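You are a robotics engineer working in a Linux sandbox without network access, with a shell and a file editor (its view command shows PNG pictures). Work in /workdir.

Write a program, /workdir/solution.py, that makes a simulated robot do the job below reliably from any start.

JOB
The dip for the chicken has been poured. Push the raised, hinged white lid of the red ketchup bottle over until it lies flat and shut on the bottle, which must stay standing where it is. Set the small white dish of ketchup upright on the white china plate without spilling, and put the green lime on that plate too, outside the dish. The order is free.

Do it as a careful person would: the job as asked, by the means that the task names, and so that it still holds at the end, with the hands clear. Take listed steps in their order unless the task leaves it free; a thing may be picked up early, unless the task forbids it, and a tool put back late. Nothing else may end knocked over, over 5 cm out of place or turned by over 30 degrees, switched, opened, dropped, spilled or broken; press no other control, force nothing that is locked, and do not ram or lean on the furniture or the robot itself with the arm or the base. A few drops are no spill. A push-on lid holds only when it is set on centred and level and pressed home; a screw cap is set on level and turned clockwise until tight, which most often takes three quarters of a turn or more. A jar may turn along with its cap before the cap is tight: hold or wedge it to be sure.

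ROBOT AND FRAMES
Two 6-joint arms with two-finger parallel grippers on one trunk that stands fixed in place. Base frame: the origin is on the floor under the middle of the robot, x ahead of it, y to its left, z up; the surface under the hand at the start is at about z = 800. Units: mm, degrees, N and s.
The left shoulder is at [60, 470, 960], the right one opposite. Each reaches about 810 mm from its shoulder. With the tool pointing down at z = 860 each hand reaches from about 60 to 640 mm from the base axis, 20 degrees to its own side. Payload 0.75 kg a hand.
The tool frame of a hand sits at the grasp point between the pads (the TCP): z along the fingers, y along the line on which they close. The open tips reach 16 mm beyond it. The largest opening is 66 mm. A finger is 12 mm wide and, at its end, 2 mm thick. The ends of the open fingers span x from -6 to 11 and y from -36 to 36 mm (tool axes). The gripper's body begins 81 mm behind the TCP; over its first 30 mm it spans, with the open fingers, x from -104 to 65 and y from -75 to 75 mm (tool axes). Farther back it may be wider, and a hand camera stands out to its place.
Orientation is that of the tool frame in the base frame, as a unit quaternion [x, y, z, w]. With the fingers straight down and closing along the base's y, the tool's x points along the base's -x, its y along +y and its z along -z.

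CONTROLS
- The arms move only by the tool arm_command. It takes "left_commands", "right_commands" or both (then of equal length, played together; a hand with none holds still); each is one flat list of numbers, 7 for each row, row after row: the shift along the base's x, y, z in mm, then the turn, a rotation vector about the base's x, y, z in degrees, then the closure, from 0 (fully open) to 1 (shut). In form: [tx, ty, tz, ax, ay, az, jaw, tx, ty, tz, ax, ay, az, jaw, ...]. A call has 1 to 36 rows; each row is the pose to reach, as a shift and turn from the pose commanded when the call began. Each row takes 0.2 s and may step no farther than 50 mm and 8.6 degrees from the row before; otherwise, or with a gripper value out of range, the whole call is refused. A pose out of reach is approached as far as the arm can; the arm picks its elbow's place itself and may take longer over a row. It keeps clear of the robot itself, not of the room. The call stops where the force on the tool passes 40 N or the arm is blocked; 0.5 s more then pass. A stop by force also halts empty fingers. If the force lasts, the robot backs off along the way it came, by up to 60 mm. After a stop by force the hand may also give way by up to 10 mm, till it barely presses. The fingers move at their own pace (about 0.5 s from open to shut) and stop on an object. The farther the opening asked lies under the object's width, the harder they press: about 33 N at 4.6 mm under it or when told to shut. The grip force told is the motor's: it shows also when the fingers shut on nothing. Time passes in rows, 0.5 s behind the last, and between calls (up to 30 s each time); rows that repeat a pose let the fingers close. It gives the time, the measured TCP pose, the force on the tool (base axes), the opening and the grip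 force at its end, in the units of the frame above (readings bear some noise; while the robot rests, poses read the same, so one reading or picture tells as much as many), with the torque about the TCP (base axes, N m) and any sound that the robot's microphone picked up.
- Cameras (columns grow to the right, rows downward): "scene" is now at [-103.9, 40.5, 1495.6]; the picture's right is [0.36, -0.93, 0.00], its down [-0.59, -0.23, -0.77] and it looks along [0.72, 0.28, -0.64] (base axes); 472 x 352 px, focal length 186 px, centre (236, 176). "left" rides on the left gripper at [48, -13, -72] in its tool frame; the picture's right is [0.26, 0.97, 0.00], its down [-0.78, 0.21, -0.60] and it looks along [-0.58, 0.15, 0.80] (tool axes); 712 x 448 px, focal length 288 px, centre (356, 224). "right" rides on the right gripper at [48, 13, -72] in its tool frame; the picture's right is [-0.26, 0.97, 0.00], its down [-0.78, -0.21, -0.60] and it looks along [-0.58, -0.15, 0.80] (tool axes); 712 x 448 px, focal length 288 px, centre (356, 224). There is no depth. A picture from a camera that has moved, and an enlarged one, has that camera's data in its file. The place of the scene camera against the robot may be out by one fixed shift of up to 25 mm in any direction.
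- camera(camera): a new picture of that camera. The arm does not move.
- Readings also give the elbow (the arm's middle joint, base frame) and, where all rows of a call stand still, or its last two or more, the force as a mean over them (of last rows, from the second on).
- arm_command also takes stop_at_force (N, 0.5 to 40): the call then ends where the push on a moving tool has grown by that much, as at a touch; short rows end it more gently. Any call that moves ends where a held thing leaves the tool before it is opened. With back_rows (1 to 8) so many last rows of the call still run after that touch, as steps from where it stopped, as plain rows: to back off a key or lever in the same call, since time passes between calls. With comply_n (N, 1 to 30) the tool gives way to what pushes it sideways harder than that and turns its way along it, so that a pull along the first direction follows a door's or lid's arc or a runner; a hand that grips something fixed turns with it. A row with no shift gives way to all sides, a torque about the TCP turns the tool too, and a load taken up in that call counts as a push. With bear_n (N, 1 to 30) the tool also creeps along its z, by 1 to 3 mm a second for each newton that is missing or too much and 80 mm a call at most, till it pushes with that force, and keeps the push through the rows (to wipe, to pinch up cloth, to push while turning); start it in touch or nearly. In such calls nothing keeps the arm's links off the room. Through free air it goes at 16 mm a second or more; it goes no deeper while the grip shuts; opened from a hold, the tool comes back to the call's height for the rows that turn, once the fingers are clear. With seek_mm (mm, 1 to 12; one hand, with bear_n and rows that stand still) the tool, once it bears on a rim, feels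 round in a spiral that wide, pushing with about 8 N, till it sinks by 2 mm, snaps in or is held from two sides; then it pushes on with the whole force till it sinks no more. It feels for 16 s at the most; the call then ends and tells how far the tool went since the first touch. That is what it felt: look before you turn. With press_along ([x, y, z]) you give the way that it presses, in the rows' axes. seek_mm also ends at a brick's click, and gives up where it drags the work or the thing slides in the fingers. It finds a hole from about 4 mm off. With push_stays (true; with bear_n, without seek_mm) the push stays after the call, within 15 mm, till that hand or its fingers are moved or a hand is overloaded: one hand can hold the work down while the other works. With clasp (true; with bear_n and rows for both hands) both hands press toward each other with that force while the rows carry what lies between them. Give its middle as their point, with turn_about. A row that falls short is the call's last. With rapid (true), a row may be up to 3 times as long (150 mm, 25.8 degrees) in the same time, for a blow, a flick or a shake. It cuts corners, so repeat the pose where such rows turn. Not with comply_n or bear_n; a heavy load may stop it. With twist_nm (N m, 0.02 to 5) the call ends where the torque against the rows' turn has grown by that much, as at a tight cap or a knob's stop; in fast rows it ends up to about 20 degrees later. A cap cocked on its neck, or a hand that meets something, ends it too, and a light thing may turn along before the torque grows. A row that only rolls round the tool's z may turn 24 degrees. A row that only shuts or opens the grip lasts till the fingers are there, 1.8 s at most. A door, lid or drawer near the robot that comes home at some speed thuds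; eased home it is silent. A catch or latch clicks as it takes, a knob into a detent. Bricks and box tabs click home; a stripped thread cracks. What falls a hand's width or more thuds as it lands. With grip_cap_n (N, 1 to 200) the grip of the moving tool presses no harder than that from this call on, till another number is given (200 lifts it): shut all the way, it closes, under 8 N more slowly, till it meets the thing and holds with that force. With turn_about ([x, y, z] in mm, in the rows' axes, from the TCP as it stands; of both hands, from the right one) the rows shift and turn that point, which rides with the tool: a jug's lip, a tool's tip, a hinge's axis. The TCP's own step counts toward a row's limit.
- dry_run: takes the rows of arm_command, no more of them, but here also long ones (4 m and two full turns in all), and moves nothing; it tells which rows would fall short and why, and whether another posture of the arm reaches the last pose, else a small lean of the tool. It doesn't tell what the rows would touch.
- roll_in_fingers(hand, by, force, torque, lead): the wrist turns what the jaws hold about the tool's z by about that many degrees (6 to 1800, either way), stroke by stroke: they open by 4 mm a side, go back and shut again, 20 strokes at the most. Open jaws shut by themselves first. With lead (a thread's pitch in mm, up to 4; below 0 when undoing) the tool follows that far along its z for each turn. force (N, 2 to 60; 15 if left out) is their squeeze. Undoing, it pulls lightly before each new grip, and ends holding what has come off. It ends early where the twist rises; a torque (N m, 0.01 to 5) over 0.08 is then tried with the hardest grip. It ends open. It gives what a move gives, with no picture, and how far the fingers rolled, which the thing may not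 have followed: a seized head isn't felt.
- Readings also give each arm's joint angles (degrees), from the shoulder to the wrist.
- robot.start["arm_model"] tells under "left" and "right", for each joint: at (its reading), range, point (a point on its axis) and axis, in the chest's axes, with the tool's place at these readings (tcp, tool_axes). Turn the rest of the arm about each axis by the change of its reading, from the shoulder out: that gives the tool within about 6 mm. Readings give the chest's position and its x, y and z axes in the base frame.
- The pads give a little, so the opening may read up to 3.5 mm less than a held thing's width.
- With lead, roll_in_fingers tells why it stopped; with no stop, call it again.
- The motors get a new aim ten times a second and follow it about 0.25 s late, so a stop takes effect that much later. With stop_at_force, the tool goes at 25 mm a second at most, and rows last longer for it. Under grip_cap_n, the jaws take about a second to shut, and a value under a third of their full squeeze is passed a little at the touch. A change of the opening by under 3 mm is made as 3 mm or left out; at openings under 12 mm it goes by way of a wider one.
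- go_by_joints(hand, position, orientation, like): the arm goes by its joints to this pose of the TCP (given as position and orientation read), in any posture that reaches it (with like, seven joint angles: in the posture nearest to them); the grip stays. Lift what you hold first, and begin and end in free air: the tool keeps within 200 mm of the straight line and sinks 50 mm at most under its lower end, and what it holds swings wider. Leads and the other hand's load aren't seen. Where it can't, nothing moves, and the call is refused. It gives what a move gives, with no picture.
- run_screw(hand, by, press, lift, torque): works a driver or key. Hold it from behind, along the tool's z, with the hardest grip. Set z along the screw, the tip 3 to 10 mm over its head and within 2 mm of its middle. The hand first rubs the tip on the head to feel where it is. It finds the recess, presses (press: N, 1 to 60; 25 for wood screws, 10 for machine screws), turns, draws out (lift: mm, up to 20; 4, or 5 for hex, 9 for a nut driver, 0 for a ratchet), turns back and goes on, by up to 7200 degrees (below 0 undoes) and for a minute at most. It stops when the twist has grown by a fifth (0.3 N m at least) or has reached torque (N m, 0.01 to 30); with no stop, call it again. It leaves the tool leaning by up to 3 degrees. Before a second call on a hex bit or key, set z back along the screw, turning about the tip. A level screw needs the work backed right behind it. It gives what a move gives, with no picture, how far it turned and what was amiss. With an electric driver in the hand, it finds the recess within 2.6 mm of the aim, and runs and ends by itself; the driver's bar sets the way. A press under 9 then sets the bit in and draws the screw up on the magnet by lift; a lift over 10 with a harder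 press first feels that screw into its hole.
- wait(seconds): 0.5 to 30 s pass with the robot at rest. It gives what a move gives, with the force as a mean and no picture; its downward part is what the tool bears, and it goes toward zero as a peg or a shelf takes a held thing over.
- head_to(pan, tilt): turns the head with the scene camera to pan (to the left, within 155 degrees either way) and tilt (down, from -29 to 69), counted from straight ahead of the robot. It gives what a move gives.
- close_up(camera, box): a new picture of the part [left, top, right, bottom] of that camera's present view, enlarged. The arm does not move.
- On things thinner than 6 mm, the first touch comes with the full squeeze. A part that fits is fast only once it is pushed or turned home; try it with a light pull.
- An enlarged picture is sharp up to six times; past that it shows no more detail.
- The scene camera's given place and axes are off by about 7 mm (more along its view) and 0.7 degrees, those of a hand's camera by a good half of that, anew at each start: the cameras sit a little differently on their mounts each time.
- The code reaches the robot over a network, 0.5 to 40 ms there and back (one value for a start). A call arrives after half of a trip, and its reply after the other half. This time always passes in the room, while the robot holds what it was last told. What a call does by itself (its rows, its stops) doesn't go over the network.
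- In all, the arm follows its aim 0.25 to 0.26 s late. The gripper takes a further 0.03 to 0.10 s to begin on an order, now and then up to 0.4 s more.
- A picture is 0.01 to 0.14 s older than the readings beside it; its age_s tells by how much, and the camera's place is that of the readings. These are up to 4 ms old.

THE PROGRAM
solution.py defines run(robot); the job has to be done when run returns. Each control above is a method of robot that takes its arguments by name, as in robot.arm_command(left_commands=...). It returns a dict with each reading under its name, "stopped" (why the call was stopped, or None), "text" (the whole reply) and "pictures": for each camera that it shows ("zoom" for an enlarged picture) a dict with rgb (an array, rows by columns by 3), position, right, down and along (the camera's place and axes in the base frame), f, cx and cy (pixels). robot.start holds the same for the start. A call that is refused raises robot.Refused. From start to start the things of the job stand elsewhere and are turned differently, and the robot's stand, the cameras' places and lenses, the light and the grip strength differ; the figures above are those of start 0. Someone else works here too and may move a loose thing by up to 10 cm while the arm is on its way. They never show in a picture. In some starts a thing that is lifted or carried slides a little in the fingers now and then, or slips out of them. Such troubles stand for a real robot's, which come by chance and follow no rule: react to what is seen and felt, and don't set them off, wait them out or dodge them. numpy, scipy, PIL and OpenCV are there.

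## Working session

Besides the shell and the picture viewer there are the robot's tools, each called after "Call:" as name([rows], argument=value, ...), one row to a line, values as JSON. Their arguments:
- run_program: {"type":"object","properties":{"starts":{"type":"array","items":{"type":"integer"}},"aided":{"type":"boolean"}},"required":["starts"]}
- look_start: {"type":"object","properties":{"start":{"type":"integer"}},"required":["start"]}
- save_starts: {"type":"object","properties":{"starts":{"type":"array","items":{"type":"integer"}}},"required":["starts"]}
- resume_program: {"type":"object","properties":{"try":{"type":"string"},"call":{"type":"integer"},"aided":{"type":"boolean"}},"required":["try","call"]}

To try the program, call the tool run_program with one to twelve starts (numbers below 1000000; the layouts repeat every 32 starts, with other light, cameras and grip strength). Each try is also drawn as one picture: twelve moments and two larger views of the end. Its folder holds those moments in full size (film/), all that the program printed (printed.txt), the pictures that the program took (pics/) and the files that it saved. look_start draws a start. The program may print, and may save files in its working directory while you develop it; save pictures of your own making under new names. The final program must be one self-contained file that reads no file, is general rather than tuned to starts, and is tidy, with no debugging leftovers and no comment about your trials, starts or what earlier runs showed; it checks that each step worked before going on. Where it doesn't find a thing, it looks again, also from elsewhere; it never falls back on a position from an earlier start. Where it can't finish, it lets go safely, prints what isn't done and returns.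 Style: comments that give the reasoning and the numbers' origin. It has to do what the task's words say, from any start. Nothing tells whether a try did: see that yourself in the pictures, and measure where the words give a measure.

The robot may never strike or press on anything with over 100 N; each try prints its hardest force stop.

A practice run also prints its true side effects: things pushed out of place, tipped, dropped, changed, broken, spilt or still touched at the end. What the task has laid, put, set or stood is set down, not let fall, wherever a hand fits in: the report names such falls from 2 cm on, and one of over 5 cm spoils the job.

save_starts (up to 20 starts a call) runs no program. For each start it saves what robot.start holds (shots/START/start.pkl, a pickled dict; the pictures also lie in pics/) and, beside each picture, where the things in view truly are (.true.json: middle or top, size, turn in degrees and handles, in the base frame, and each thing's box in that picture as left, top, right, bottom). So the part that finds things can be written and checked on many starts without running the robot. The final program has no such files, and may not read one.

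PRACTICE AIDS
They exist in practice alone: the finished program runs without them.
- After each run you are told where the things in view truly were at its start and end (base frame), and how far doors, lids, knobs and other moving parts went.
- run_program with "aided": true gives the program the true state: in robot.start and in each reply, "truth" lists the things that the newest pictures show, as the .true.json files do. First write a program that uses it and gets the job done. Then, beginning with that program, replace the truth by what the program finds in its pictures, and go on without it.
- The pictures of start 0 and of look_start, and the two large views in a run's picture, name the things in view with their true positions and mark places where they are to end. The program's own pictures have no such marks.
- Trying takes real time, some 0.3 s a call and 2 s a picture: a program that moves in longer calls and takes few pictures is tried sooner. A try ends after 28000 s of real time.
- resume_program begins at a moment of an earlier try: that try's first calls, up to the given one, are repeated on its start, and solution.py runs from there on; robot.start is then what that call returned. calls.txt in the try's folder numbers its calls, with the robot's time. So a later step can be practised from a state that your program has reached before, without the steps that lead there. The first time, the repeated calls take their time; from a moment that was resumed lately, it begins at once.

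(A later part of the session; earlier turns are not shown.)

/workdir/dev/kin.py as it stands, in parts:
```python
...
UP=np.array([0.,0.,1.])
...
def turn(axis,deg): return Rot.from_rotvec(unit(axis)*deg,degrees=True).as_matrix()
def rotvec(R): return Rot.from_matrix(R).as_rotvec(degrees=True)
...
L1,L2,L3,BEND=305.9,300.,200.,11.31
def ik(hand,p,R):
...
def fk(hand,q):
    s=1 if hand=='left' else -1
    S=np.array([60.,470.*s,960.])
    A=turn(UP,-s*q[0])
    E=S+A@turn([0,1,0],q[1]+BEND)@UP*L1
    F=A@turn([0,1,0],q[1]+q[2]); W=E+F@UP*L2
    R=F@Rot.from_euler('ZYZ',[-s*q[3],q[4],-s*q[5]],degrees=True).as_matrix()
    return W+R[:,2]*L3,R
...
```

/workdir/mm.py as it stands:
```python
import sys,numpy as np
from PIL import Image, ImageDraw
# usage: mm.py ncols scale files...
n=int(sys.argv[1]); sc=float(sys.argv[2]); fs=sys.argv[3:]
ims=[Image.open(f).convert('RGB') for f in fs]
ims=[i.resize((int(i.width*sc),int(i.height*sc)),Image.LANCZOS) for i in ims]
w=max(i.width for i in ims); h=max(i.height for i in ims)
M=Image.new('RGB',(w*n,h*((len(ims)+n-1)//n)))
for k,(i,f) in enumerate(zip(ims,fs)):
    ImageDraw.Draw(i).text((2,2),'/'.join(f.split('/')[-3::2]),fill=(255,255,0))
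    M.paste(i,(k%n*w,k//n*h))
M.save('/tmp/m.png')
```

Call:
run_program(starts=[0,6,26,22], aided=true)

```text
start 0: the program ran to its end; ended at 86 s after 74 calls; force stops 0; side effects: none; picture: runs/006_start0/film.png
truly, at the start (base frame, mm): tomato ketchup bottle flip lid middle [481.0, -88.0, 1014.0], turned to 110.0 degrees (shut 0.0, open 150.0); dip dish middle [495.0, 276.0, 815.0], turned -70.0 degrees; serving plate middle [480.0, 92.0, 812.0], turned -90.0 degrees; lime middle [349.0, 246.0, 823.0], turned 93.0 degrees; tomato ketchup bottle middle [450.0, -88.0, 898.0], turned -90.0 degrees; fried drumstick middle [665.0, -612.0, 936.0], turned -90.0 degrees; middle burner knob middle [617.0, -680.0, 858.0], turned to -0.0 degrees (shut 0.0, open 170.0)
truly, at the end (base frame, mm): tomato ketchup bottle flip lid middle [481.0, -88.0, 1014.0], turned to 110.0 degrees (shut 0.0, open 150.0); dip dish middle [495.0, 276.0, 815.0], turned -70.0 degrees; serving plate middle [480.0, 92.0, 812.0], turned -90.0 degrees; lime middle [349.0, 246.0, 823.0], turned 93.0 degrees; tomato ketchup bottle middle [450.0, -88.0, 898.0], turned -90.0 degrees; raw chicken plate middle [635.0, -143.0, 809.0], turned -90.0 degrees; fried drumstick middle [665.0, -612.0, 936.0], turned -90.0 degrees; middle burner knob middle [617.0, -680.0, 858.0], turned to -0.0 degrees (shut 0.0, open 170.0)
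truly, parts that move: tomato ketchup bottle flip lid turns from 0 (shut) to 150 (open) degrees: 110 at the start, 110 to 110 on the way, 110 at the end; middle burner knob turns from 0 (shut) to 170 (open) degrees: -0 at the start, -0 to -0 on the way, -0 at the end; top left unit drawer slides from 0 (shut) to 595 (open) mm: 0 at the start, 0 to 0 on the way, 0 at the end; second left unit drawer slides from 0 (shut) to 595 (open) mm: 0 at the start, 0 to 0 on the way, 0 at the end
6  88.6   0.8  49.1 -90.7] dq [-0.2  1.9 -1.   0.9  2.4 -1. ] None []
 t=67.5 cmd [458.3 122.4 910.6] err [-4.1  5.  -7.2] [ 1.1  2.2 -0.3] F [-8.6  9.7 -3.3] w 66.0 0.0 q [ 40.8  25.6  86.1   0.5  50.7 -89.7] dq [-0.5  0.7 -0.2  1.1  1.9 -1.3] None []
 t=71.7 cmd [467.5 184.  983.5] err [ -2.9   0.6 -14.3] [ 0.5  1.9 -0.5] F [ 7.  -6.6 -4.1] w 66.0 0.0 q [34.  16.5 87.4  3.5 58.2 -7.7] dq [-0.3  1.3  0.5  1.2  0.1 -1.1] None []
 t=72.9 cmd [471.5 176.2 990.4] err [-3.1  4.4 -6.6] [-0.1  1.4 -0.2] F [-9.7  8.3 -6.5] w 66.0 0.1 q [34.2 16.5 84.7  3.3 60.1 -7.1] dq [-0.6  0.1  1.   1.3  0.1 -1.2] None []
 t=74.0 cmd [466.  192.  993.3] err [ -2.6  -0.2 -13. ] [ 0.4  2.2 -0.4] F [ 15.5 -11.3   2.6] w 66.0 0.1 q [33.3 15.1 87.2  3.7 59.9 -8.3] dq [-0.2  1.4  0.1  1.1  0.5 -0.9] None []
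 t=75.2 cmd [472.1 173.5 971.4] err [-4.8  5.2 -1.8] [-0.2  1.2 -0.3] F [-12.4  10.4  -2.5] w 66.0 0.1 q [34.4 16.9 86.9  3.3 57.2 -7. ] dq [-0.7 -0.6  1.2  1.3  0.4 -1.3] None []
 t=77.5 cmd [ 440.   82. 1127.] err [  2.5   0.3 -17.7] [ 1.   2.2 -0.3] F [-2.1  3.  -8.1] w 66.0 0.1 q [ 40.6  13.8  70.6  15.1  60.4 -22.6] dq [-0.6  1.5  0.5  1.3  0.5 -1. ] None []
 t=78.7 cmd [ 461.    80.7 1121.5] err [-3.3  2.  -3. ] [-0.1  0.9 -0.5] F [-15.1  11.6  -9.8] w 66.0 0.1 q [ 39.2  15.5  67.   16.2  60.9 -24.3] dq [-0.3 -0.4  1.   1.3  0.1 -1. ] None []
 t=79.8 cmd [ 441.7   79.7 1133.8] err [  4.7  -1.9 -15.1] [ 0.4  1.8 -0.6] F [ 15.7 -12.8   6.6] w 66.0 0.0 q [ 40.7  15.   67.3  15.   61.8 -22.2] dq [-0.6  1.9 -0.3  1.4  0.3 -1.1] None []
 t=81.0 cmd [ 440.4   82.2 1121.3] err [  2.3  -1.4 -15.8] [ 0.9  2.1 -0.6] F [ 16.3 -14.    7.7] w 66.0 0.0 q [ 40.7  13.9  71.2  15.3  59.5 -23. ] dq [-0.5  1.7 -0.1  1.3  0.7 -1. ] None []
 t=82.5 cmd [ 450.   12. 1107.] err [-2.7  3.  -4.3] [ 0.3  1.  -0.6] F [-12.6  15.1  -7.3] w 66.0 0.1 q [ 46.1  21.1  63.7  13.2  52.9 -18.1] dq [-0.3 -0.2  0.8  1.1  0.6 -0.9] None []
 t=83.7 cmd [ 4.5560e+02 -4.0000e-01  1.1123e+03] err [-0.8  3.  -3.6] [ 0.1  0.8 -0.4] F [-15.3  17.5 -10.7] w 66.0 0.0 q [ 46.5  24.4  57.5  12.3  55.1 -16.7] dq [-0.5 -0.2  1.   1.1 -0.  -0.9] None []
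 t=84.9 cmd [ 468.3   -6.3 1087.3] err [-3.5 -0.2 -1.2] [-0.1  0.5 -0.6] F [ 1.8 -2.8  6.6] w 66.0 0.0 q [ 46.3  27.1  57.5  13.2  52.4 -18.1] dq [-0.  -0.1  0.3  1.   0.3 -0.8] None []
 t=86.2 cmd [ 457.4   42.6 1099. ] err [  0.4  -3.2 -19.5] [ 1.   2.  -0.6] F [ 14.9 -14.4   5.4] w 66.0 0.1 q [ 42.9  19.3  70.3  16.7  50.1 -23.3] dq [-0.1  1.9  0.1  1.   0.4 -0.8] None []

start 6: the program ran to its end; ended at 85 s after 74 calls; force stops 0; side effects: none; picture: runs/006_start6/film.png
truly, at the start (base frame, mm): tomato ketchup bottle flip lid middle [480.0, -75.0, 1014.0], turned to 110.0 degrees (shut 0.0, open 150.0); dip dish middle [436.0, 310.0, 815.0], turned -169.0 degrees; serving plate middle [480.0, 105.0, 812.0], turned -90.0 degrees; lime middle [319.0, 142.0, 823.0], turned 21.0 degrees; tomato ketchup bottle middle [450.0, -75.0, 898.0], turned -90.0 degrees; middle burner knob middle [617.0, -630.0, 858.0], turned to -0.0 degrees (shut 0.0, open 170.0); fried drumstick middle [665.0, -562.0, 936.0], turned -90.0 degrees
truly, at the end (base frame, mm): tomato ketchup bottle flip lid middle [480.0, -75.0, 1014.0], turned to 110.0 degrees (shut 0.0, open 150.0); dip dish middle [436.0, 310.0, 815.0], turned -169.0 degrees; serving plate middle [480.0, 105.0, 812.0], turned -90.0 degrees; lime middle [319.0, 142.0, 823.0], turned 21.0 degrees; tomato ketchup bottle middle [450.0, -75.0, 898.0], turned -90.0 degrees; raw chicken plate middle [635.0, -130.0, 809.0], turned -90.0 degrees; middle burner knob middle [617.0, -630.0, 858.0], turned to -0.0 degrees (shut 0.0, open 170.0); fried drumstick middle [665.0, -562.0, 936.0], turned -90.0 degrees
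truly, parts that move: tomato ketchup bottle flip lid turns from 0 (shut) to 150 (open) degrees: 110 at the start, 110 to 110 on the way, 110 at the end; middle burner knob turns from 0 (shut) to 170 (open) degrees: -0 at the start, -0 to -0 on the way, -0 at the end; top left unit drawer slides from 0 (shut) to 595 (open) mm: 0 at the start, 0 to 0 on the way, 0 at the end; second left unit drawer slides from 0 (shut) to 595 (open) mm: 0 at the start, 0 to 0 on the way, 0 at the end
 [ 38.6  23.9  90.5   1.5  48.6 -92.2] dq [-0.3  1.6 -1.4  1.   2.8 -0.9] None []
 t=66.9 cmd [458.3 135.4 910.6] err [-4.2  4.8 -4.7] [ 0.9  2.4 -0.1] F [-11.5  10.6  -4.2] w 66.0 0.0 q [ 39.5  23.9  88.4   1.3  50.1 -91.1] dq [-0.5  0.6 -0.4  1.3  2.2 -1.1] None []
 t=71.1 cmd [438.  207.5 983.5] err [ -1.1  -0.7 -12.3] [ 0.3  1.7 -0.6] F [11.7 -8.8 -2.6] w 66.0 0.1 q [33.6  9.8 96.7  3.7 55.4 -8.4] dq [-0.3  1.6  0.   1.2  0.1 -1.2] None []
 t=72.2 cmd [442.  199.7 990.4] err [-4.1  3.6 -9.6] [ 0.1  1.8 -0.1] F [-6.7  5.1 -7.6] w 66.0 0.1 q [33.9  9.7 94.8  3.6 57.2 -7.5] dq [-0.6  0.4  1.   1.4  0.2 -1.1] None []
 t=73.3 cmd [436.5 215.5 993.3] err [ -0.4   0.5 -10.4] [ 0.1  1.8 -0.1] F [ 15.2 -10.9   1.1] w 66.0 0.0 q [32.6  8.1 96.6  4.  57.2 -9.2] dq [-0.4  1.4 -0.1  1.1  0.5 -1.1] None []
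 t=74.4 cmd [442.6 197.  971.4] err [-5.   4.6  0.2] [-0.3  1.3 -0.1] F [-11.9   9.1  -2.2] w 66.0 0.0 q [34.1  9.9 96.6  3.6 54.6 -7.5] dq [-0.6 -0.7  0.8  1.4  0.9 -1.2] None []
 t=76.8 cmd [ 440.   95. 1127.] err [-0.8  2.7 -1.3] [-0.3  1.1 -0.4] F [-15.2  12.2 -11.6] w 66.0 0.0 q [ 39.2  10.5  72.8  16.3  60.3 -24.2] dq [-0.7  0.   0.2  1.4  0.8 -0.8] None []
 t=77.9 cmd [ 461.    93.7 1121.5] err [-2.   0.8 -2.1] [-0.3  1.2 -0.7] F [-17.5  11.7 -11.1] w 66.0 0.1 q [ 37.8  14.2  68.8  17.4  61.1 -25.9] dq [-0.4  0.2  0.2  1.5  0.7 -0.8] None []
 t=79.0 cmd [ 441.7   92.7 1133.8] err [  5.6  -3.3 -15.1] [ 0.4  2.  -0.6] F [ 18.  -14.2   7.8] w 66.0 0.0 q [ 39.3  13.6  69.3  16.2  61.8 -23.8] dq [-0.7  2.3 -0.9  1.6  0.7 -1. ] None []
 t=80.2 cmd [ 440.4   95.2 1121.3] err [  3.6  -2.9 -15.9] [ 0.8  2.4 -0.7] F [ 18.  -14.7   8.7] w 66.0 0.0 q [ 39.3  12.7  72.9  16.5  59.7 -24.7] dq [-0.5  2.3 -0.9  1.4  1.2 -0.9] None []
 t=81.7 cmd [ 450.   25. 1107.] err [-2.   3.3 -5.7] [ 0.2  1.2 -0.8] F [-14.   15.6  -7.7] w 66.0 0.1 q [ 44.8  19.   67.1  15.   51.9 -20.3] dq [-0.5 -0.1  0.9  1.7  0.5 -1.4] None []
 t=82.8 cmd [ 455.6   12.6 1112.3] err [-0.3  2.6 -5. ] [-0.1  0.9 -0.6] F [-16.3  17.  -10.9] w 66.0 0.0 q [ 45.3  22.2  61.3  14.   53.9 -18.8] dq [-0.6 -0.1  1.   1.7 -0.1 -1.4] None []
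 t=83.9 cmd [ 468.3    6.7 1087.3] err [-1.5  2.1 -0.3] [-0.3  0.8 -0.9] F [-1.7  1.4  4.8] w 66.0 0.1 q [ 44.8  24.8  61.2  15.   51.5 -20.5] dq [-0.5 -0.   0.2  1.6  0.6 -1.4] None []
 t=85.3 cmd [ 457.4   55.6 1099. ] err [  3.2  -0.7 -19.7] [ 1.1  2.2 -0.8] F [ 18.8 -16.3   7.2] w 66.0 0.1 q [ 41.1  17.7  72.7  18.7  50.2 -26. ] dq [-0.7  2.1 -0.3  1.7  1.  -1.6] None []

start 26: the program ran to its end; ended at 87 s after 74 calls; force stops 0; side effects: none; picture: runs/006_start26/film.png
truly, at the start (base frame, mm): tomato ketchup bottle flip lid middle [481.0, -25.0, 1014.0], turned to 110.0 degrees (shut 0.0, open 150.0); dip dish middle [440.0, 394.0, 815.0], turned -180.0 degrees; serving plate middle [480.0, 155.0, 812.0], turned -90.0 degrees; lime middle [320.0, 305.0, 823.0], turned 1.0 degrees; tomato ketchup bottle middle [450.0, -25.0, 898.0], turned -90.0 degrees; fried drumstick middle [665.0, -562.0, 936.0], turned -90.0 degrees; skimmer middle [674.0, -305.0, 1054.0], turned 136.0 degrees; left burner knob middle [625.0, -400.0, 858.0], turned to -0.0 degrees (shut 0.0, open 170.0); fried thigh middle [694.0, -495.0, 943.0], turned -90.0 degrees
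truly, at the end (base frame, mm): tomato ketchup bottle flip lid middle [481.0, -25.0, 1014.0], turned to 110.0 degrees (shut 0.0, open 150.0); dip dish middle [440.0, 394.0, 815.0], turned -180.0 degrees; serving plate middle [480.0, 155.0, 812.0], turned -90.0 degrees; lime middle [320.0, 305.0, 823.0], turned 1.0 degrees; tomato ketchup bottle middle [450.0, -25.0, 898.0], turned -90.0 degrees; raw chicken plate middle [635.0, -80.0, 809.0], turned -90.0 degrees; fried drumstick middle [665.0, -562.0, 936.0], turned -90.0 degrees; skimmer middle [674.0, -305.0, 1054.0], turned 136.0 degrees; left burner knob middle [625.0, -400.0, 858.0], turned to -0.0 degrees (shut 0.0, open 170.0); fried thigh middle [694.0, -495.0, 943.0], turned -90.0 degrees
truly, parts that move: tomato ketchup bottle flip lid turns from 0 (shut) to 150 (open) degrees: 110 at the start, 110 to 110 on the way, 110 at the end; left burner knob turns from 0 (shut) to 170 (open) degrees: -0 at the start, -0 to -0 on the way, -0 at the end; top left unit drawer slides from 0 (shut) to 595 (open) mm: 0 at the start, 0 to 0 on the way, 0 at the end; second left unit drawer slides from 0 (shut) to 595 (open) mm: 0 at the start, 0 to 0 on the way, 0 at the end
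5  18.8  98.9   3.7  45.4 -98.8] dq [-0.   1.5 -1.   0.5  2.4 -0.4] None []
 t=68.5 cmd [458.3 185.4 910.6] err [-4.2  5.3 -7.1] [ 0.9  2.1 -0.1] F [-7.   7.  -3.6] w 66.1 0.1 q [ 34.3  18.8  97.2   3.3  46.5 -97.5] dq [-0.5  0.7  0.   0.8  1.7 -0.9] None []
 t=72.7 cmd [440.  274.5 983.5] err [-0.7  0.4 -9.7] [-0.1  1.6 -0.4] F [13.8 -6.9 -1.9] w 66.1 0.1 q [ 24.3   3.9 104.    7.7  54.6 -19.4] dq [-0.5  1.3  0.   1.4  0.4 -1.4] None []
 t=73.8 cmd [444.  266.7 990.4] err [-3.2  3.7 -7.7] [-0.3  1.5 -0.2] F [-4.5  3.4 -6.4] w 66.1 0.1 q [ 24.9   3.9 102.3   7.2  56.  -18.2] dq [-0.8  0.4  0.8  1.3  0.2 -1.4] None []
 t=74.9 cmd [438.5 282.5 993.3] err [  0.6   1.1 -10.1] [-0.   1.7 -0.2] F [15.4 -6.6  0.2] w 66.1 0.0 q [ 23.1   2.7 103.6   7.8  56.4 -20.3] dq [-0.7  1.5 -0.1  1.2  0.4 -1.3] None []
 t=76.0 cmd [444.6 264.  971.4] err [-1.2  3.8  4.1] [-0.8  0.2 -0.3] F [1.1 0.8 6.4] w 66.1 0.0 q [ 25.1   4.2 103.7   7.4  52.9 -18.5] dq [-0.9 -0.6  0.1  1.4  0.6 -1.6] None []
 t=78.4 cmd [ 440.  145. 1127.] err [-1.2  3.5 -2.7] [-0.1  0.8 -0.4] F [-14.    8.6  -8.1] w 66.1 0.0 q [ 33.5   4.3  81.3  20.2  59.8 -31.4] dq [-0.6 -0.   0.5  1.1  0.5 -1. ] None []
 t=79.5 cmd [ 461.   143.7 1121.5] err [-3.2  1.  -3. ] [-0.2  0.9 -0.7] F [-15.    6.8  -7.6] w 66.1 0.1 q [ 32.3   7.8  77.8  21.2  60.4 -33. ] dq [-0.3 -0.1  0.6  1.2  0.6 -0.9] None []
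 t=80.7 cmd [ 441.7  142.7 1133.8] err [  4.7  -2.  -15.5] [ 0.4  2.  -0.6] F [15.9 -9.7  4.8] w 66.1 0.1 q [ 33.6   7.   78.4  20.1  61.1 -30.9] dq [-0.6  2.  -0.2  1.4  0.4 -1.2] None []
 t=81.8 cmd [ 440.4  145.2 1121.3] err [  2.2  -1.7 -14.8] [ 0.8  2.4 -0.7] F [ 14.9 -11.2   6.1] w 66.1 0.0 q [ 33.6   6.3  81.4  20.5  59.5 -31.8] dq [-0.4  2.  -0.5  1.2  1.2 -0.9] None []
 t=83.3 cmd [ 450.   75. 1107.] err [-3.7  4.7 -2.9] [ 0.1  1.  -0.8] F [-12.   10.3  -4.5] w 66.1 0.0 q [ 39.8  11.3  77.8  19.7  50.4 -27.7] dq [-0.7 -0.5  0.9  1.6  0.9 -1.6] None []
 t=84.5 cmd [ 455.6   62.6 1112.3] err [-1.5  4.5 -1.5] [-0.2  0.7 -0.6] F [-13.2  12.7  -7.7] w 66.1 0.0 q [ 40.5  14.   73.   18.5  51.6 -25.9] dq [-0.7 -0.4  0.9  1.6  0.3 -1.6] None []
 t=85.6 cmd [ 468.3   56.7 1087.3] err [-3.   1.   0.2] [-0.2  0.7 -0.8] F [-3.7  1.6  3.2] w 66.1 0.1 q [ 40.5  17.   73.1  19.6  48.9 -27.5] dq [-0.2 -0.1  0.1  1.3  0.8 -1.2] None []
 t=86.9 cmd [ 457.4  105.6 1099. ] err [  3.9  -2.8 -17.3] [ 0.7  2.  -0.8] F [ 14.8 -11.7   3.5] w 66.1 0.1 q [ 36.1  11.4  81.5  23.4  49.2 -33.4] dq [-0.4  2.3 -0.6  1.3  0.8 -1.2] None []

start 22: the program ran to its end; ended at 87 s after 74 calls; force stops 0; side effects: none; picture: runs/006_start22/film.png
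truly, at the start (base frame, mm): tomato ketchup bottle flip lid middle [481.0, -58.0, 1014.0], turned to 110.0 degrees (shut 0.0, open 150.0); dip dish middle [479.0, 375.0, 815.0], turned 17.0 degrees; serving plate middle [486.0, 158.0, 812.0], turned -89.0 degrees; lime middle [335.0, 267.0, 823.0], turned 20.0 degrees; tomato ketchup bottle middle [450.0, -58.0, 898.0], turned -90.0 degrees; skimmer middle [674.0, -355.0, 1054.0], turned 136.0 degrees; left burner knob middle [625.0, -450.0, 858.0], turned to -0.0 degrees (shut 0.0, open 170.0); fried drumstick middle [665.0, -612.0, 936.0], turned -90.0 degrees
truly, at the end (base frame, mm): tomato ketchup bottle flip lid middle [481.0, -58.0, 1014.0], turned to 110.0 degrees (shut 0.0, open 150.0); dip dish middle [479.0, 375.0, 815.0], turned 17.0 degrees; serving plate middle [486.0, 158.0, 812.0], turned -89.0 degrees; lime middle [335.0, 267.0, 823.0], turned 20.0 degrees; tomato ketchup bottle middle [450.0, -58.0, 898.0], turned -90.0 degrees; raw chicken plate middle [635.0, -113.0, 809.0], turned -90.0 degrees; skimmer middle [674.0, -355.0, 1054.0], turned 136.0 degrees; left burner knob middle [625.0, -450.0, 858.0], turned to -0.0 degrees (shut 0.0, open 170.0); fried drumstick middle [665.0, -612.0, 936.0], turned -90.0 degrees
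truly, parts that move: tomato ketchup bottle flip lid turns from 0 (shut) to 150 (open) degrees: 110 at the start, 110 to 110 on the way, 110 at the end; left burner knob turns from 0 (shut) to 170 (open) degrees: -0 at the start, -0 to -0 on the way, -0 at the end; top left unit drawer slides from 0 (shut) to 595 (open) mm: 0 at the start, 0 to 0 on the way, 0 at the end; second left unit drawer slides from 0 (shut) to 595 (open) mm: 0 at the start, 0 to 0 on the way, 0 at the end; red pressure pin slides from 0 (shut) to 7 (open) mm: -0 at the start, -0 to -0 on the way, -0 at the end
97.9    4.1   45.8 -100.2] dq [-0.2  1.7 -1.1  0.5  2.4 -0.8] None []
 t=68.7 cmd [464.3 188.4 910.6] err [-4.   5.1 -8. ] [ 0.9  2.2 -0.2] F [-8.5  6.6 -3.4] w 66.0 0.0 q [ 33.5  19.5  96.2   3.6  46.9 -98.7] dq [-0.5  0.9 -0.1  0.7  1.7 -1.1] None []
 t=72.8 cmd [462.5 266.5 983.5] err [ -1.5   0.2 -12.1] [ 0.   2.1 -0.4] F [10.5 -4.9 -3.5] w 66.0 0.0 q [ 24.1   8.4  98.5   7.5  56.  -19.4] dq [-0.4  1.5  0.   1.1  0.5 -1.2] None []
 t=74.0 cmd [466.5 258.7 990.4] err [-2.5  2.4 -7.4] [-0.2  1.6 -0.2] F [-8.1  5.2 -7. ] w 66.0 0.0 q [ 24.7   8.4  96.3   7.2  57.6 -18.1] dq [-0.6  0.6  0.5  1.3  0.5 -1. ] None []
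 t=75.1 cmd [461.  274.5 993.3] err [  0.1  -1.4 -11.2] [ 0.2  1.9 -0.3] F [14.8 -7.6  2. ] w 66.0 0.1 q [ 23.3   7.3  97.9   7.5  57.5 -19.9] dq [-0.2  1.7 -0.3  0.9  0.4 -0.7] None []
 t=76.2 cmd [467.1 256.  971.4] err [-2.1  1.5  1.7] [-0.6  0.6 -0.3] F [-2.3  1.1  4.4] w 66.0 0.0 q [ 25.1   8.8  97.9   7.2  54.5 -18.2] dq [-0.5 -0.2 -0.   1.2  0.7 -1.1] None []
 t=78.8 cmd [ 440.  112. 1127.] err [-0.7  2.6 -4.2] [ 0.   0.9 -0.2] F [-11.7   9.3  -9.3] w 66.0 0.0 q [ 37.5   8.3  76.2  17.3  59.6 -26.5] dq [-0.5  0.1  0.6  1.   0.3 -0.8] None []
 t=80.0 cmd [ 461.   110.7 1121.5] err [-2.6  0.9 -2.4] [-0.1  0.7 -0.5] F [-14.6   8.8  -9.3] w 66.0 0.1 q [ 36.2  11.7  72.3  18.2  60.4 -28.1] dq [-0.2 -0.1  0.5  0.9  0.4 -0.7] None []
 t=81.1 cmd [ 441.7  109.7 1133.8] err [  4.5  -1.2 -13.6] [ 0.4  1.6 -0.5] F [15.  -9.8  5.5] w 66.0 0.1 q [ 37.5  10.7  73.1  17.2  61.1 -26.3] dq [-0.6  1.7 -0.2  1.3  0.3 -1.2] None []
 t=82.2 cmd [ 440.4  112.2 1121.3] err [  2.2  -0.6 -14. ] [ 0.8  2.  -0.5] F [ 15.7 -11.5   7.8] w 66.0 0.1 q [ 37.5   9.8  76.6  17.5  59.2 -26.9] dq [-0.4  1.6 -0.2  1.   1.  -0.8] None []
 t=83.7 cmd [ 450.   42. 1107.] err [-2.1  3.8 -5.3] [ 0.5  1.  -0.7] F [-11.8  12.3  -6.1] w 66.0 0.1 q [ 43.3  16.2  71.2  16.1  51.1 -22.5] dq [-0.4 -0.2  1.   1.2  0.6 -1.3] None []
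 t=84.9 cmd [ 455.6   29.6 1112.3] err [-1.   2.9 -4.5] [ 0.   0.8 -0.5] F [-15.2  14.4 -10.7] w 66.0 0.0 q [ 43.9  19.2  65.8  15.   52.7 -20.8] dq [-0.5 -0.2  1.1  1.2 -0.1 -1.1] None []
 t=86.0 cmd [ 468.3   23.7 1087.3] err [-2.6  0.5 -0.7] [-0.1  0.5 -0.6] F [ 1.6 -2.7  6.8] w 66.0 0.1 q [ 43.7  21.9  65.9  16.   49.9 -22.4] dq [-0.1 -0.1  0.4  1.   0.3 -1. ] None []
 t=87.4 cmd [ 457.4   72.6 1099. ] err [  1.6  -4.  -19.4] [ 1.   2.  -0.6] F [ 15.1 -13.6   5.2] w 66.0 0.0 q [ 40.   15.4  76.1  19.6  49.2 -27.8] dq [-0.1  2.2 -0.3  0.9  0.5 -0.8] None []
```

```bash
cd /workdir/dev; ls ../runs/006_start0; cat >> kin.py <<'E'
E
cat > an1.py <<'E'
import pickle,numpy as np,sys
from kin import *
import matplotlib
E
python3 -c "import matplotlib" ; cat > an1.py <<'E'
import pickle,numpy as np,sys
from kin import *
np.set_printoptions(precision=2,suppress=True,linewidth=200)
def jac(hand,q):
    p,R=fk(hand,q); J=[]
    for i in range(6):
        d=np.zeros(6); d[i]=1e-3; p2,R2=fk(hand,q+d)
        J.append(np.r_[(p2-p)/1000,np.radians(rotvec(R2@R.T))]/np.radians(1e-3))
    return np.array(J).T
def load(s,run='006'):
    D=pickle.load(open(f'../runs/{run}_start{s}/log.pkl','rb')); rows=[]
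    for e in D['log']:
        r=e['r']; qr=np.array(r['left_joint angles'])[[0,1,3,4,5,6]]
        q=ik('left',np.array(r['left_position']),Rot.from_quat(r['left_orientation']).as_matrix())
        qc=ik('left',e['P'],e['R'])
        tau=jac('left',q).T@np.r_[r['left_ft_force'],r['left_moment']]
        rows.append(dict(q=q,qr=qr,qc=qc,tau=tau,mv=qr-e['q0'],dc=qc-ik('left',*e['c0'])))
    return rows
if __name__=='__main__':
    rows=load(0)
    for r in rows[:28]: print('q',r['q'].round(0),'mv',r['mv'].round(1),'dq',(r['q']-r['qc']),'tau',r['tau'])
E
python3 an1.py
```

```text
calls.txt
film
film.png
log.pkl
pics
printed.txt
solution.py
q [38. 20. 74.  0. 85. 38.] mv [-11.9  13.5   9.    0.  -23.5 -11.9] dq [-0.09 -1.28  1.59  0.13 -0.71 -0.1 ] tau [ 0.33 -0.53  1.01  0.06  1.39  0.01]
q [37. 20. 74.  0. 85. 37.] mv [-1.2  0.   0.1  0.1  0.  -1.3] dq [-0.03 -0.67  1.19  0.14 -0.91 -0.04] tau [ 0.11 -1.78 -2.71 -0.01 -1.27  0.05]
q [38. 18. 79.  0. 84. 38.] mv [ 1.  -2.   4.6  0.  -1.2  1.1] dq [-0.44  0.76  0.81  0.18 -0.4  -0.35] tau [-0.78 -0.48 -5.49 -0.43 -3.67 -0.06]
q [38. 18. 77.  0. 84. 38.] mv [ 0.   0.  -1.7  0.   0.3  0. ] dq [-0.07 -1.27  1.97  0.13 -1.09  0.03] tau [0.33 1.88 5.8  0.11 3.28 0.01]
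q [26. 19. 91.  0. 70. 26.] mv [-11.5   0.   13.5   0.2 -13.7 -11.7] dq [-0.02 -0.95  1.04  0.33 -0.5  -0.13] tau [ 0.49 -2.33 -3.    0.17 -0.75 -0.01]
q [26. 18. 90.  0. 71. 26.] mv [-0.3  0.  -0.6  0.   0.7 -0.3] dq [-0.05 -1.26  1.92  0.38 -0.96 -0.17] tau [0.5  1.4  5.27 0.14 2.82 0.02]
q [26. 18. 93.  0. 69. 26.] mv [ 0.6  0.   2.9  0.  -1.9  0.7] dq [-0.47  0.05  1.12  0.38 -0.45 -0.49] tau [-0.3  -1.33 -4.87 -0.19 -2.51 -0.05]
q [26. 19. 90.  0. 70. 25.] mv [-0.9  0.9 -2.9  0.   1.  -1. ] dq [-0.17 -1.29  1.97  0.39 -0.98 -0.3 ] tau [ 0.25  1.54  5.67  0.    3.08 -0.01]
q [45. 23. 81. -4. 67. 27.] mv [19.9  3.8 -9.  -4.5 -3.1  1.4] dq [-0.42 -1.08  1.88  0.58 -0.51 -0.42] tau [-0.15  1.43  5.51  0.22  3.73  0.01]
q [46. 23. 82. -4. 67. 28.] mv [ 1.   0.   0.5 -0.2 -0.4  1.2] dq [-0.43 -0.16  0.82  0.59 -0.38 -0.46] tau [-0.27 -1.64 -3.23 -0.17 -1.52 -0.01]
q [45. 22. 83. -4. 67. 26.] mv [-1.8 -0.8  1.5  0.2  0.  -2.1] dq [-0.05  1.13  0.74  0.36 -0.75 -0.18] tau [ 0.74 -0.34 -5.08  0.05 -3.73 -0.03]
q [50. 22. 83. -5. 67. 32.] mv [ 5.6  0.  -0.4 -0.9  0.   6.1] dq [-0.42 -0.89  1.53  0.52 -0.32 -0.42] tau [-0.53  1.11  4.47  0.02  3.01 -0.02]
q [34. 16. 87.  3. 58. -7.] mv [-16.2  -6.    4.7   8.3  -8.5 -39.3] dq [-0.27  1.17  0.55  1.    0.06 -0.87] tau [ 0.4  -0.16 -4.58  0.15 -2.89 -0.02]
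q [34. 15. 89.  3. 58. -7.] mv [ 0.  -1.2  1.1  0.  -0.1  0. ] dq [-0.33  1.18  0.43  1.    0.05 -0.93] tau [ 0.19 -0.6  -5.52  0.11 -3.38 -0.06]
q [34. 20. 81.  4. 60. -8.] mv [-0.4  4.8 -7.9  0.1  1.7 -0.3] dq [-0.28 -0.88  1.79  1.09 -0.7  -0.84] tau [ 0.99  2.43  6.21  0.09  3.42 -0.02]
q [ 31.  19.  82.   4.  60. -10.] mv [-2.2 -0.5  1.4  0.9  0.5 -2.6] dq [-0.27  1.32  0.65  1.09 -0.53 -0.9 ] tau [ 0.18  0.22 -4.69  0.1  -3.78 -0.03]
q [34. 16. 88.  1. 58. 84.] mv [ 3.  -3.2  5.5 -3.  -2.6 94.3] dq [ 0.15  1.07  0.76 -1.14 -0.43  0.78] tau [-0.78 -0.88 -5.67 -0.17 -3.39  0.02]
q [37. 16. 86.  0. 58. 87.] mv [ 2.7 -0.1 -1.  -1.1  0.5  3.2] dq [ 0.32 -0.11  1.58 -1.22 -0.62  0.93] tau [-0.35  2.77  4.68 -0.03  2.03  0.05]
q [36. 16. 86.  0. 58. 86.] mv [-0.7  0.1 -0.1  0.3 -0.6 -1. ] dq [ 0.61 -0.93  1.55 -1.25 -0.39  1.15] tau [ 0.5   0.51  3.93  0.09  2.9  -0.02]
q [36. 16. 86.  1. 58. 86.] mv [-0.3  0.1 -0.1  0.2  0.3 -0.3] dq [ 0.62  0.16  0.94 -1.21 -0.47  1.12] tau [0.52 0.99 0.99 0.1  0.04 0.  ]
q [ 20.  13. 108.   9.  42.  64.] mv [-15.9  -3.2  21.3   8.6 -15.9 -21.6] dq [ 0.45  0.69  0.75 -0.91 -0.17  1.06] tau [ 0.52  0.06 -4.56  0.33 -2.48 -0.01]
q [ 20.  13. 108.   9.  41.  64.] mv [-0.2  0.   0.1  0.2 -0.6 -0.4] dq [ 0.36  0.12  0.79 -0.85 -0.3   0.9 ] tau [ 0.1  -0.94 -4.14  0.16 -1.89 -0.05]
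q [ 18.  13. 107.  10.  43.  62.] mv [-1.8  0.  -0.3  0.5  1.1 -2. ] dq [ 0.33  0.31  1.53 -0.82 -0.58  0.8 ] tau [ 0.74  3.3   3.82 -0.1   1.06 -0.06]
q [ 19.  12. 111.  10.  41.  63.] mv [ 0.7 -1.7  3.1  0.  -1.7  0.5] dq [-0.02  0.59  0.52 -0.89 -0.04  0.61] tau [-0.73 -0.01 -4.89 -0.02 -2.68 -0.06]
q [41. 24. 86. -2. 50. 92.] mv [ 22.5  12.1 -24.  -11.6   9.4  29.9] dq [ 0.2  -0.75  1.6  -1.16 -0.64  1.01] tau [-0.48  1.78  5.77 -0.01  3.15  0.03]
q [42. 26. 81. -2. 53. 93.] mv [ 0.4  2.6 -5.7 -0.1  3.1  0.3] dq [ 0.25 -0.92  2.01 -1.13 -0.86  1.  ] tau [-0.54  1.49  5.52 -0.03  3.21  0.03]
q [43. 26. 83. -2. 52. 94.] mv [ 0.9  0.   1.9 -0.5 -1.7  1.3] dq [ 0.17 -0.19  0.73 -1.22 -0.09  0.99] tau [-0.55 -2.64 -3.97 -0.16 -1.64  0.02]
q [41. 26. 87. -2. 49. 92.] mv [-1.3 -0.4  4.2  0.5 -2.3 -1.7] dq [ 0.6   1.17  0.84 -1.45 -0.07  1.34] tau [ 0.51 -0.06 -5.15  0.03 -3.26 -0.02]Traceback (most recent call last):
  File "<string>", line 1, in <module>
    import matplotlib
ModuleNotFoundError: No module named 'matplotlib'
```

```bash
cd /workdir/dev; cat > an2.py <<'E'
import pickle,numpy as np,sys
from kin import *
from scipy.optimize import least_squares
np.set_printoptions(precision=2,suppress=True,linewidth=200)
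def grav(q):
    # regressors: d(height of points)/dq for elbow, wrist, and tool-frame offsets
    def H(q):
        A=turn(UP,-q[0]); E=A@turn([0,1,0],q[1]+BEND)@UP
        F=A@turn([0,1,0],q[1]+q[2]); R=F@Rot.from_euler('ZYZ',[-q[3],q[4],-q[5]],degrees=True).as_matrix()
        return np.array([E[2],F[2,2],R[2,2],R[2,0]])
    h=H(q); return np.array([-(H(q+np.eye(6)[i]*1e-3)-h)/np.radians(1e-3) for i in range(6)])
for s in (0,6,26,22):
    D=pickle.load(open(f'../runs/006_start{s}/log.pkl','rb')); rows=[]
    for e in D['log']:
        r=e['r']; qr=np.array(r['left_joint angles'])[[0,1,3,4,5,6]]
        q=ik('left',np.array(r['left_position']),Rot.from_quat(r['left_orientation']).as_matrix())
        P0,R0=e['c0']; w=rotvec(e['R']@R0.T); n=max(1,np.linalg.norm(e['P']-P0)/30)
        f=1-1/max(n,1)
        qb=ik('left',P0+(e['P']-P0)*f,Rot.from_rotvec(w*f,degrees=True).as_matrix()@R0)
        last=ik('left',e['P'],e['R'])-qb; mv=qr-e['q0']
        d=np.where((abs(mv)>.35)&(last*mv>0)&(abs(last)>.3),np.sign(mv),0)
        rows.append((q,e['P'],e['R'],d,grav(q)))
    def res(x,full=False):
        off=x[:3]; W=Rot.from_rotvec(x[3:6],degrees=True).as_matrix()
        out=[]
        for q,P,R,d,G in rows:
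            dq=q-ik('left',P+off,R@W)
            g=np.array([0,G[1]@x[6:10],G[2,1:]@x[10:13],G[3,2:]@x[13:15],G[4,2:]@x[15:17],G[5,3]*x[17]])
            pred=g-d*(x[18:24]+abs(g)*x[24:30])
            out.append((dq-pred)*abs(d))
        out=np.array(out)
        return out if full else np.r_[out.ravel(),x*0.003]
    o=least_squares(res,np.r_[0,0,7,np.zeros(15),np.full(6,.3),np.zeros(6)],loss='soft_l1',f_scale=.1)
    x=o.x; print(s,'off',x[:6],'g2',x[6:10],'g4',x[10:13],'g5',x[13:15],'g6',x[15:17],'g7',x[17].round(2),'\n   f',x[18:24],'mu',x[24:30])
    r=res(x,True); print('   rms',np.sqrt((r**2).sum(0)/(r!=0).sum(0)),'max',abs(r).max(0))
E
python3 an2.py
```

```text
0 off [-2.41  1.51  5.81  0.83 -0.76 -0.01] g2 [1.16 0.76 0.22 0.02] g4 [ 0.25 -0.19  0.04] g5 [1.67 0.14] g6 [ 0.49 -0.05] g7 -0.25 
   f [0.18 0.65 0.29 0.11 0.28 0.14] mu [ 0.    0.28  0.99 -0.35 -0.44  0.31]
   rms [0.1  0.08 0.18 0.17 0.17 0.12] max [0.22 0.26 0.51 0.62 0.48 0.29]
6 off [-0.12  0.56  6.98  0.92 -0.84 -0.09] g2 [ 1.19  0.41  0.4  -0.04] g4 [ 0.84 -0.07 -0.04] g5 [-0.12 -0.13] g6 [ 0.02 -0.06] g7 0.47 
   f [0.14 0.44 0.43 0.06 0.29 0.12] mu [ 0.    0.64  0.2   0.69 -0.65  0.1 ]
   rms [0.12 0.12 0.2  0.15 0.16 0.21] max [0.38 0.26 0.41 0.29 0.34 0.57]
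26 off [-1.4   1.48  4.29  0.84 -0.67 -0.08] g2 [ 2.04  0.36  0.29 -0.03] g4 [0.31 0.2  0.21] g5 [ 0.46 -0.18] g6 [ 0.24 -0.27] g7 0.61 
   f [ 0.12  0.4   0.43 -0.03  0.28  0.14] mu [ 0.    0.66 -0.01  0.82 -0.1   0.36]
   rms [0.12 0.14 0.21 0.11 0.17 0.14] max [0.34 0.39 0.57 0.43 0.63 0.43]
22 off [-0.88  0.93  4.69  0.82 -0.46 -0.01] g2 [-0.25  1.35 -0.17  0.25] g4 [ 0.45  0.29 -0.12] g5 [1.06 0.17] g6 [-0.02  0.23] g7 -0.8 
   f [0.2  1.22 0.4  0.18 0.25 0.18] mu [-0.   -0.3   0.13 -0.19  0.15 -0.08]
   rms [0.15 0.23 0.27 0.09 0.18 0.22] max [0.42 0.62 0.7  0.2  0.44 0.65]
```

```bash
cd /workdir/dev; cat > an3.py <<'E'
import pickle,numpy as np,sys
from kin import *
np.set_printoptions(precision=2,suppress=True,linewidth=200,formatter={'float':lambda x:'%6.2f'%x})
s=0
D=pickle.load(open(f'../runs/006_start{s}/log.pkl','rb'))
st=pickle.load(open(f'../shots/{s}/start.pkl','rb'))
R0=Rot.from_quat(st['left_orientation']).as_matrix(); W=R0.T@np.diag([-1,1,-1.]); print(rotvec(W))
off=np.array([-1.,1.,6.5])
pq=None
for e in D['log']:
    r=e['r']
    q=ik('left',np.array(r['left_position']),Rot.from_quat(r['left_orientation']).as_matrix())
    qc=ik('left',e['P']+off,e['R']@W); qc0=ik('left',e['c0'][0]+off,e['c0'][1]@W)
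    qr=np.array(r['left_joint angles'])[[0,1,3,4,5,6]]
    print(q.round(0).astype(int),'mv',(qr-e['q0']),'dq',(q-qc))
E
python3 an3.py
```

```text
[  0.46  -0.57   0.00]
[38 20 74  0 85 38] mv [-11.90  13.50   9.00   0.00 -23.50 -11.90] dq [ -0.07  -0.34   1.38   0.12  -0.70  -0.08]
[37 20 74  0 85 37] mv [ -1.20   0.00   0.10   0.10   0.00  -1.30] dq [  0.00   0.26   1.00   0.11  -0.92  -0.01]
[38 18 79  0 84 38] mv [  1.00  -2.00   4.60   0.00  -1.20   1.10] dq [ -0.41   1.68   0.67   0.17  -0.45  -0.32]
[38 18 77  0 84 38] mv [  0.00   0.00  -1.70   0.00   0.30   0.00] dq [ -0.04  -0.34   1.80   0.12  -1.12   0.06]
[26 19 91  0 70 26] mv [-11.50   0.00  13.50   0.20 -13.70 -11.70] dq [  0.12   0.15   0.66   0.16  -0.50   0.06]
[26 18 90  0 71 26] mv [ -0.30   0.00  -0.60   0.00   0.70  -0.30] dq [  0.08  -0.18   1.56   0.21  -0.96   0.01]
[26 18 93  0 69 26] mv [  0.60   0.00   2.90   0.00  -1.90   0.70] dq [ -0.34   1.16   0.75   0.22  -0.47  -0.31]
[26 19 90  0 70 25] mv [ -0.90   0.90  -2.90   0.00   1.00  -1.00] dq [ -0.03  -0.20   1.57   0.21  -0.96  -0.11]
[45 23 81 -4 67 27] mv [ 19.90   3.80  -9.00  -4.50  -3.10   1.40] dq [ -0.35  -0.03   1.41   0.39  -0.36  -0.24]
[46 23 82 -4 67 28] mv [  1.00   0.00   0.50  -0.20  -0.40   1.20] dq [ -0.37   0.89   0.36   0.42  -0.24  -0.28]
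[45 22 83 -4 67 26] mv [ -1.80  -0.80   1.50   0.20   0.00  -2.10] dq [  0.03   2.15   0.35   0.16  -0.66   0.03]
[50 22 83 -5 67 32] mv [  5.60   0.00  -0.40  -0.90   0.00   6.10] dq [ -0.39   0.17   1.06   0.40  -0.17  -0.29]
[34 16 87  3 58 -7] mv [-16.20  -6.00   4.70   8.30  -8.50 -39.30] dq [  0.01   1.98   0.50   0.30  -0.20  -0.27]
[34 15 89  3 58 -7] mv [  0.00  -1.20   1.10   0.00  -0.10   0.00] dq [ -0.05   1.99   0.40   0.29  -0.22  -0.32]
[34 20 81  4 60 -8] mv [ -0.40   4.80  -7.90   0.10   1.70  -0.30] dq [ -0.02  -0.08   1.67   0.41  -0.89  -0.29]
[ 31  19  82   4  60 -10] mv [ -2.20  -0.50   1.40   0.90   0.50  -2.60] dq [  0.01   2.09   0.62   0.38  -0.79  -0.33]
[34 16 88  1 58 84] mv [  3.00  -3.20   5.50  -3.00  -2.60  94.30] dq [ -0.07   1.88   0.73  -0.42  -0.69   0.18]
[37 16 86  0 58 87] mv [  2.70  -0.10  -1.00  -1.10   0.50   3.20] dq [  0.09   0.69   1.57  -0.48  -0.90   0.33]
[36 16 86  0 58 86] mv [ -0.70   0.10  -0.10   0.30  -0.60  -1.00] dq [  0.39  -0.12   1.49  -0.53  -0.64   0.54]
[36 16 86  1 58 86] mv [ -0.30   0.10  -0.10   0.20   0.30  -0.30] dq [  0.40   0.97   0.90  -0.49  -0.74   0.53]
[ 20  13 108   9  42  64] mv [-15.90  -3.20  21.30   8.60 -15.90 -21.60] dq [  0.34   1.78   0.44  -0.25  -0.27   0.37]
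[ 20  13 108   9  41  64] mv [ -0.20   0.00   0.10   0.20  -0.60  -0.40] dq [  0.25   1.23   0.46  -0.19  -0.38   0.21]
[ 18  13 107  10  43  62] mv [ -1.80   0.00  -0.30   0.50   1.10  -2.00] dq [  0.23   1.40   1.22  -0.21  -0.66   0.17]
[ 19  12 111  10  41  63] mv [  0.70  -1.70   3.10   0.00  -1.70   0.50] dq [ -0.13   1.71   0.22  -0.22  -0.16  -0.10]
[41 24 86 -2 50 92] mv [ 22.50  12.10 -24.00 -11.60   9.40  29.90] dq [ -0.04   0.15   1.34  -0.30  -0.84   0.26]
[42 26 81 -2 53 93] mv [  0.40   2.60  -5.70  -0.10   3.10   0.30] dq [  0.02  -0.04   1.73  -0.31  -1.03   0.31]
[43 26 83 -2 52 94] mv [  0.90   0.00   1.90  -0.50  -1.70   1.30] dq [ -0.07   0.71   0.44  -0.36  -0.28   0.24]
[41 26 87 -2 49 92] mv [ -1.30  -0.40   4.20   0.50  -2.30  -1.70] dq [  0.36   2.09   0.55  -0.58  -0.26   0.56]
[34 16 88  3 58 -7] mv [ -7.40  -9.40   1.10   5.00   8.70 -99.70] dq [ -0.03   2.02   1.17   0.30  -0.43  -0.18]
[34 14 91  3 57 -7] mv [  0.40  -2.20   3.10   0.00  -1.30   0.40] dq [ -0.28   2.02   0.36   0.41  -0.09  -0.45]
[33 14 91  4 56 -9] mv [ -1.70   0.20  -0.30   0.70  -0.90  -2.10] dq [ -0.04  -0.10   1.53   0.38  -0.24  -0.28]
[ 32  14  90   4  57 -10] mv [ -0.60   0.00  -0.90   0.20   1.30  -0.50] dq [  0.01   1.03   1.08   0.35  -0.32  -0.19]
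[ 34  15  86   3  61 -97] mv [  1.70   1.10  -3.70  -1.10   3.30 -87.60] dq [ -0.22   0.56   0.24   0.11   0.73  -0.09]
[ 34  15  89   3  60 -98] mv [  0.00  -0.70   2.60   0.00  -0.50  -0.30] dq [  0.05   2.37  -0.31   0.11   0.71  -0.06]
[ 34  18  85   3  60 -98] mv [  0.00   3.10  -3.80   0.00  -0.40   0.00] dq [  0.14   0.33   0.71  -0.12   0.68   0.09]
[ 34  18  85   3  61 -97] mv [  0.70  -0.40  -0.10  -0.30   1.80   0.90] dq [ -0.21   2.40   0.52   0.18   0.23  -0.41]
[  20   14  106   10   45 -117] mv [-14.80  -3.50  20.90   7.30 -16.20 -20.20] dq [  0.20   1.92  -0.18  -0.27   0.79   0.18]
[  22   15  105   10   44 -114] mv [  2.10   0.60  -0.50  -0.60  -1.50   2.50] dq [ -0.24   0.24   0.75   0.14   0.72  -0.42]
[  18   15  105   11   44 -119] mv [ -3.90   0.00  -0.10   1.50   0.70  -4.70] dq [  0.12   0.94   0.53  -0.22   0.25   0.09]
[  19   14  106   10   45 -118] mv [  0.60  -1.00   0.60  -0.40   0.80   1.00] dq [ -0.16   2.18  -0.25  -0.21   0.22  -0.12]
[ 41  24  85   0  53 -89] mv [ 22.40  10.70 -20.90 -10.10   7.40  28.50] dq [ -0.02   0.36   0.79   0.12   0.14  -0.12]
[ 40  25  83   1  53 -91] mv [ -0.90   1.20  -1.80   0.30   0.70  -1.10] dq [  0.21   0.34   0.80   0.03   0.16  -0.00]
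[ 40  25  89   1  49 -91] mv [  0.00   0.00   5.60   0.00  -4.10   0.00] dq [  0.04   2.24  -0.14   0.07   0.60  -0.14]
[ 41  25  86   0  51 -90] mv [  0.80   0.00  -2.50  -0.30   1.60   1.00] dq [ -0.15   1.05   0.64   0.16   0.23  -0.33]
[34 16 88  3 58 -8] mv [ -6.80  -9.10   1.30   3.00   7.50  82.00] dq [  0.04   2.00   0.61   0.36  -0.20  -0.48]
[34 16 85  3 60 -7] mv [  0.20   0.00  -2.70  -0.20   1.90   0.60] dq [ -0.41   0.72   1.12   0.66  -0.18  -0.68]
[33 15 87  4 60 -8] mv [ -0.90  -1.40   2.50   0.40  -0.20  -1.20] dq [  0.06   2.11   0.19   0.44   0.29  -0.24]
[34 17 87  3 57 -7] mv [  1.10   1.80  -0.30  -0.40  -2.70   1.30] dq [ -0.35   0.12   1.14   0.60   0.16  -0.64]
[ 41  14  71  15  60 -22] mv [  6.20  -3.10 -16.30  11.80   3.20 -15.60] dq [ -0.32   1.77   1.09   0.44  -0.06  -0.42]
[ 39  15  67  16  61 -24] mv [ -1.40   1.70  -3.60   1.10   0.50  -1.70] dq [ -0.02  -0.17   1.70   0.36  -0.46  -0.41]
[ 41  15  68  15  62 -22] mv [  1.50  -0.50   0.30  -1.20   0.90   2.10] dq [ -0.41   2.02   0.51   0.86  -0.34  -0.86]
[ 41  14  71  15  60 -23] mv [  0.00  -1.10   3.90   0.30  -2.30  -0.80] dq [ -0.20   2.01   0.43   0.50   0.23  -0.50]
[ 46  21  64  13  53 -18] mv [  5.40   7.20  -7.50  -2.10  -6.60   4.90] dq [ -0.12   0.06   1.35   0.39   0.08  -0.46]
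[ 47  24  58  12  55 -17] mv [  0.40   3.30  -6.20  -0.90   2.20   1.40] dq [ -0.22   0.06   1.37   0.35  -0.27  -0.46]
[ 46  27  58  13  52 -18] mv [ -0.20   2.70   0.00   0.90  -2.70  -1.40] dq [  0.22   0.17   0.83   0.10  -0.20  -0.15]
[ 43  19  70  17  50 -23] mv [ -3.40  -7.80  12.80   3.50  -2.30  -5.20] dq [  0.13   2.21   0.50   0.29  -0.01  -0.26]
```

```bash
cd /workdir/dev; cat > vis0.py <<'E'
import numpy as np, cv2, json, pickle
from PIL import Image
from scipy.ndimage import map_coordinates
from scipy.optimize import least_squares
from kin import *
np.set_printoptions(precision=2,suppress=True,linewidth=200)
def loadpic(f):
    p=json.load(open(f[:-4]+'.json')); p={k:np.array(v) for k,v in p.items()}; p['rgb']=np.array(Image.open(f).convert('RGB')); return p
class Cam:
    def __init__(s,p):
        s.rgb=p['rgb']; s.o=np.array(p['position'],float)
        s.A=Rot.from_matrix(np.column_stack([p['right'],p['down'],p['along']])).as_matrix()
        s.f=float(p['f']); s.c=np.array([p['cx'],p['cy']],float)-.5
    def proj(s,X):
        d=(np.asarray(X)-s.o)@s.A; return s.c+s.f*d[...,:2]/d[...,2:]
    def ray(s,uv):
        uv=np.asarray(uv,float); d=np.concatenate([(uv-s.c)/s.f,np.ones(uv.shape[:-1]+(1,))],-1); return d@s.A.T
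    def at(s,uv,z):
        d=s.ray(uv); return s.o+d*((z-s.o[2])/d[...,2:])
def rev(prof,n=120):
    a=np.linspace(0,2*np.pi,n,endpoint=False)
    return np.concatenate([np.column_stack([r*np.cos(a),r*np.sin(a),np.full(n,h)]) for r,h in prof])
def dirs(n): 
    a=np.linspace(0,2*np.pi,n,endpoint=False); return np.column_stack([np.cos(a),np.sin(a)])
def edges(img,P,N,reach):
    t=np.arange(-reach,reach+.01,.5)
    T=N[:,::-1]*[1,-1]
    v=0
    for k in(-1,0,1):
        X=P[:,None]+N[:,None]*t[None,:,None]+k*T[:,None]
        v=v+map_coordinates(img,[X[...,1],X[...,0]],order=1,cval=np.nan)/3
    g=np.nan_to_num(v[:,:-4]-v[:,4:]); i=np.clip(g.argmax(1),1,g.shape[1]-2); r=np.arange(len(P))
    a,b,c=g[r,i-1],g[r,i],g[r,i+1]
    off=t[i+2]+.5*np.clip(.5*(a-c)/np.minimum(a-2*b+c,-1e-6),-1,1)
    return P+N*off[:,None],np.where(np.isnan(v).any(1),0,b),v[r,np.minimum(i+8,len(t)-1)]
E
python3 - <<'E'
import cv2,numpy as np
from PIL import Image
a=Image.open('/workdir/runs/004_start0/pics/007_left.png').crop((230,130,490,270)).resize((1300,700),Image.BICUBIC)
a=np.array(a)/255.; a=(a**.6*255).astype('uint8')
b=Image.open('/workdir/runs/004_start0/pics/012_left.png').crop((230,130,490,270)).resize((1300,700),Image.BICUBIC)
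b=np.array(b)/255.; b=(b**.6*255).astype('uint8')
Image.fromarray(np.vstack([a,b])).save('/tmp/m1.png')
E
cd ..; python3 mm.py 4 0.65 runs/006_start6/pics/*_left.png
```

```text
(no output)
```

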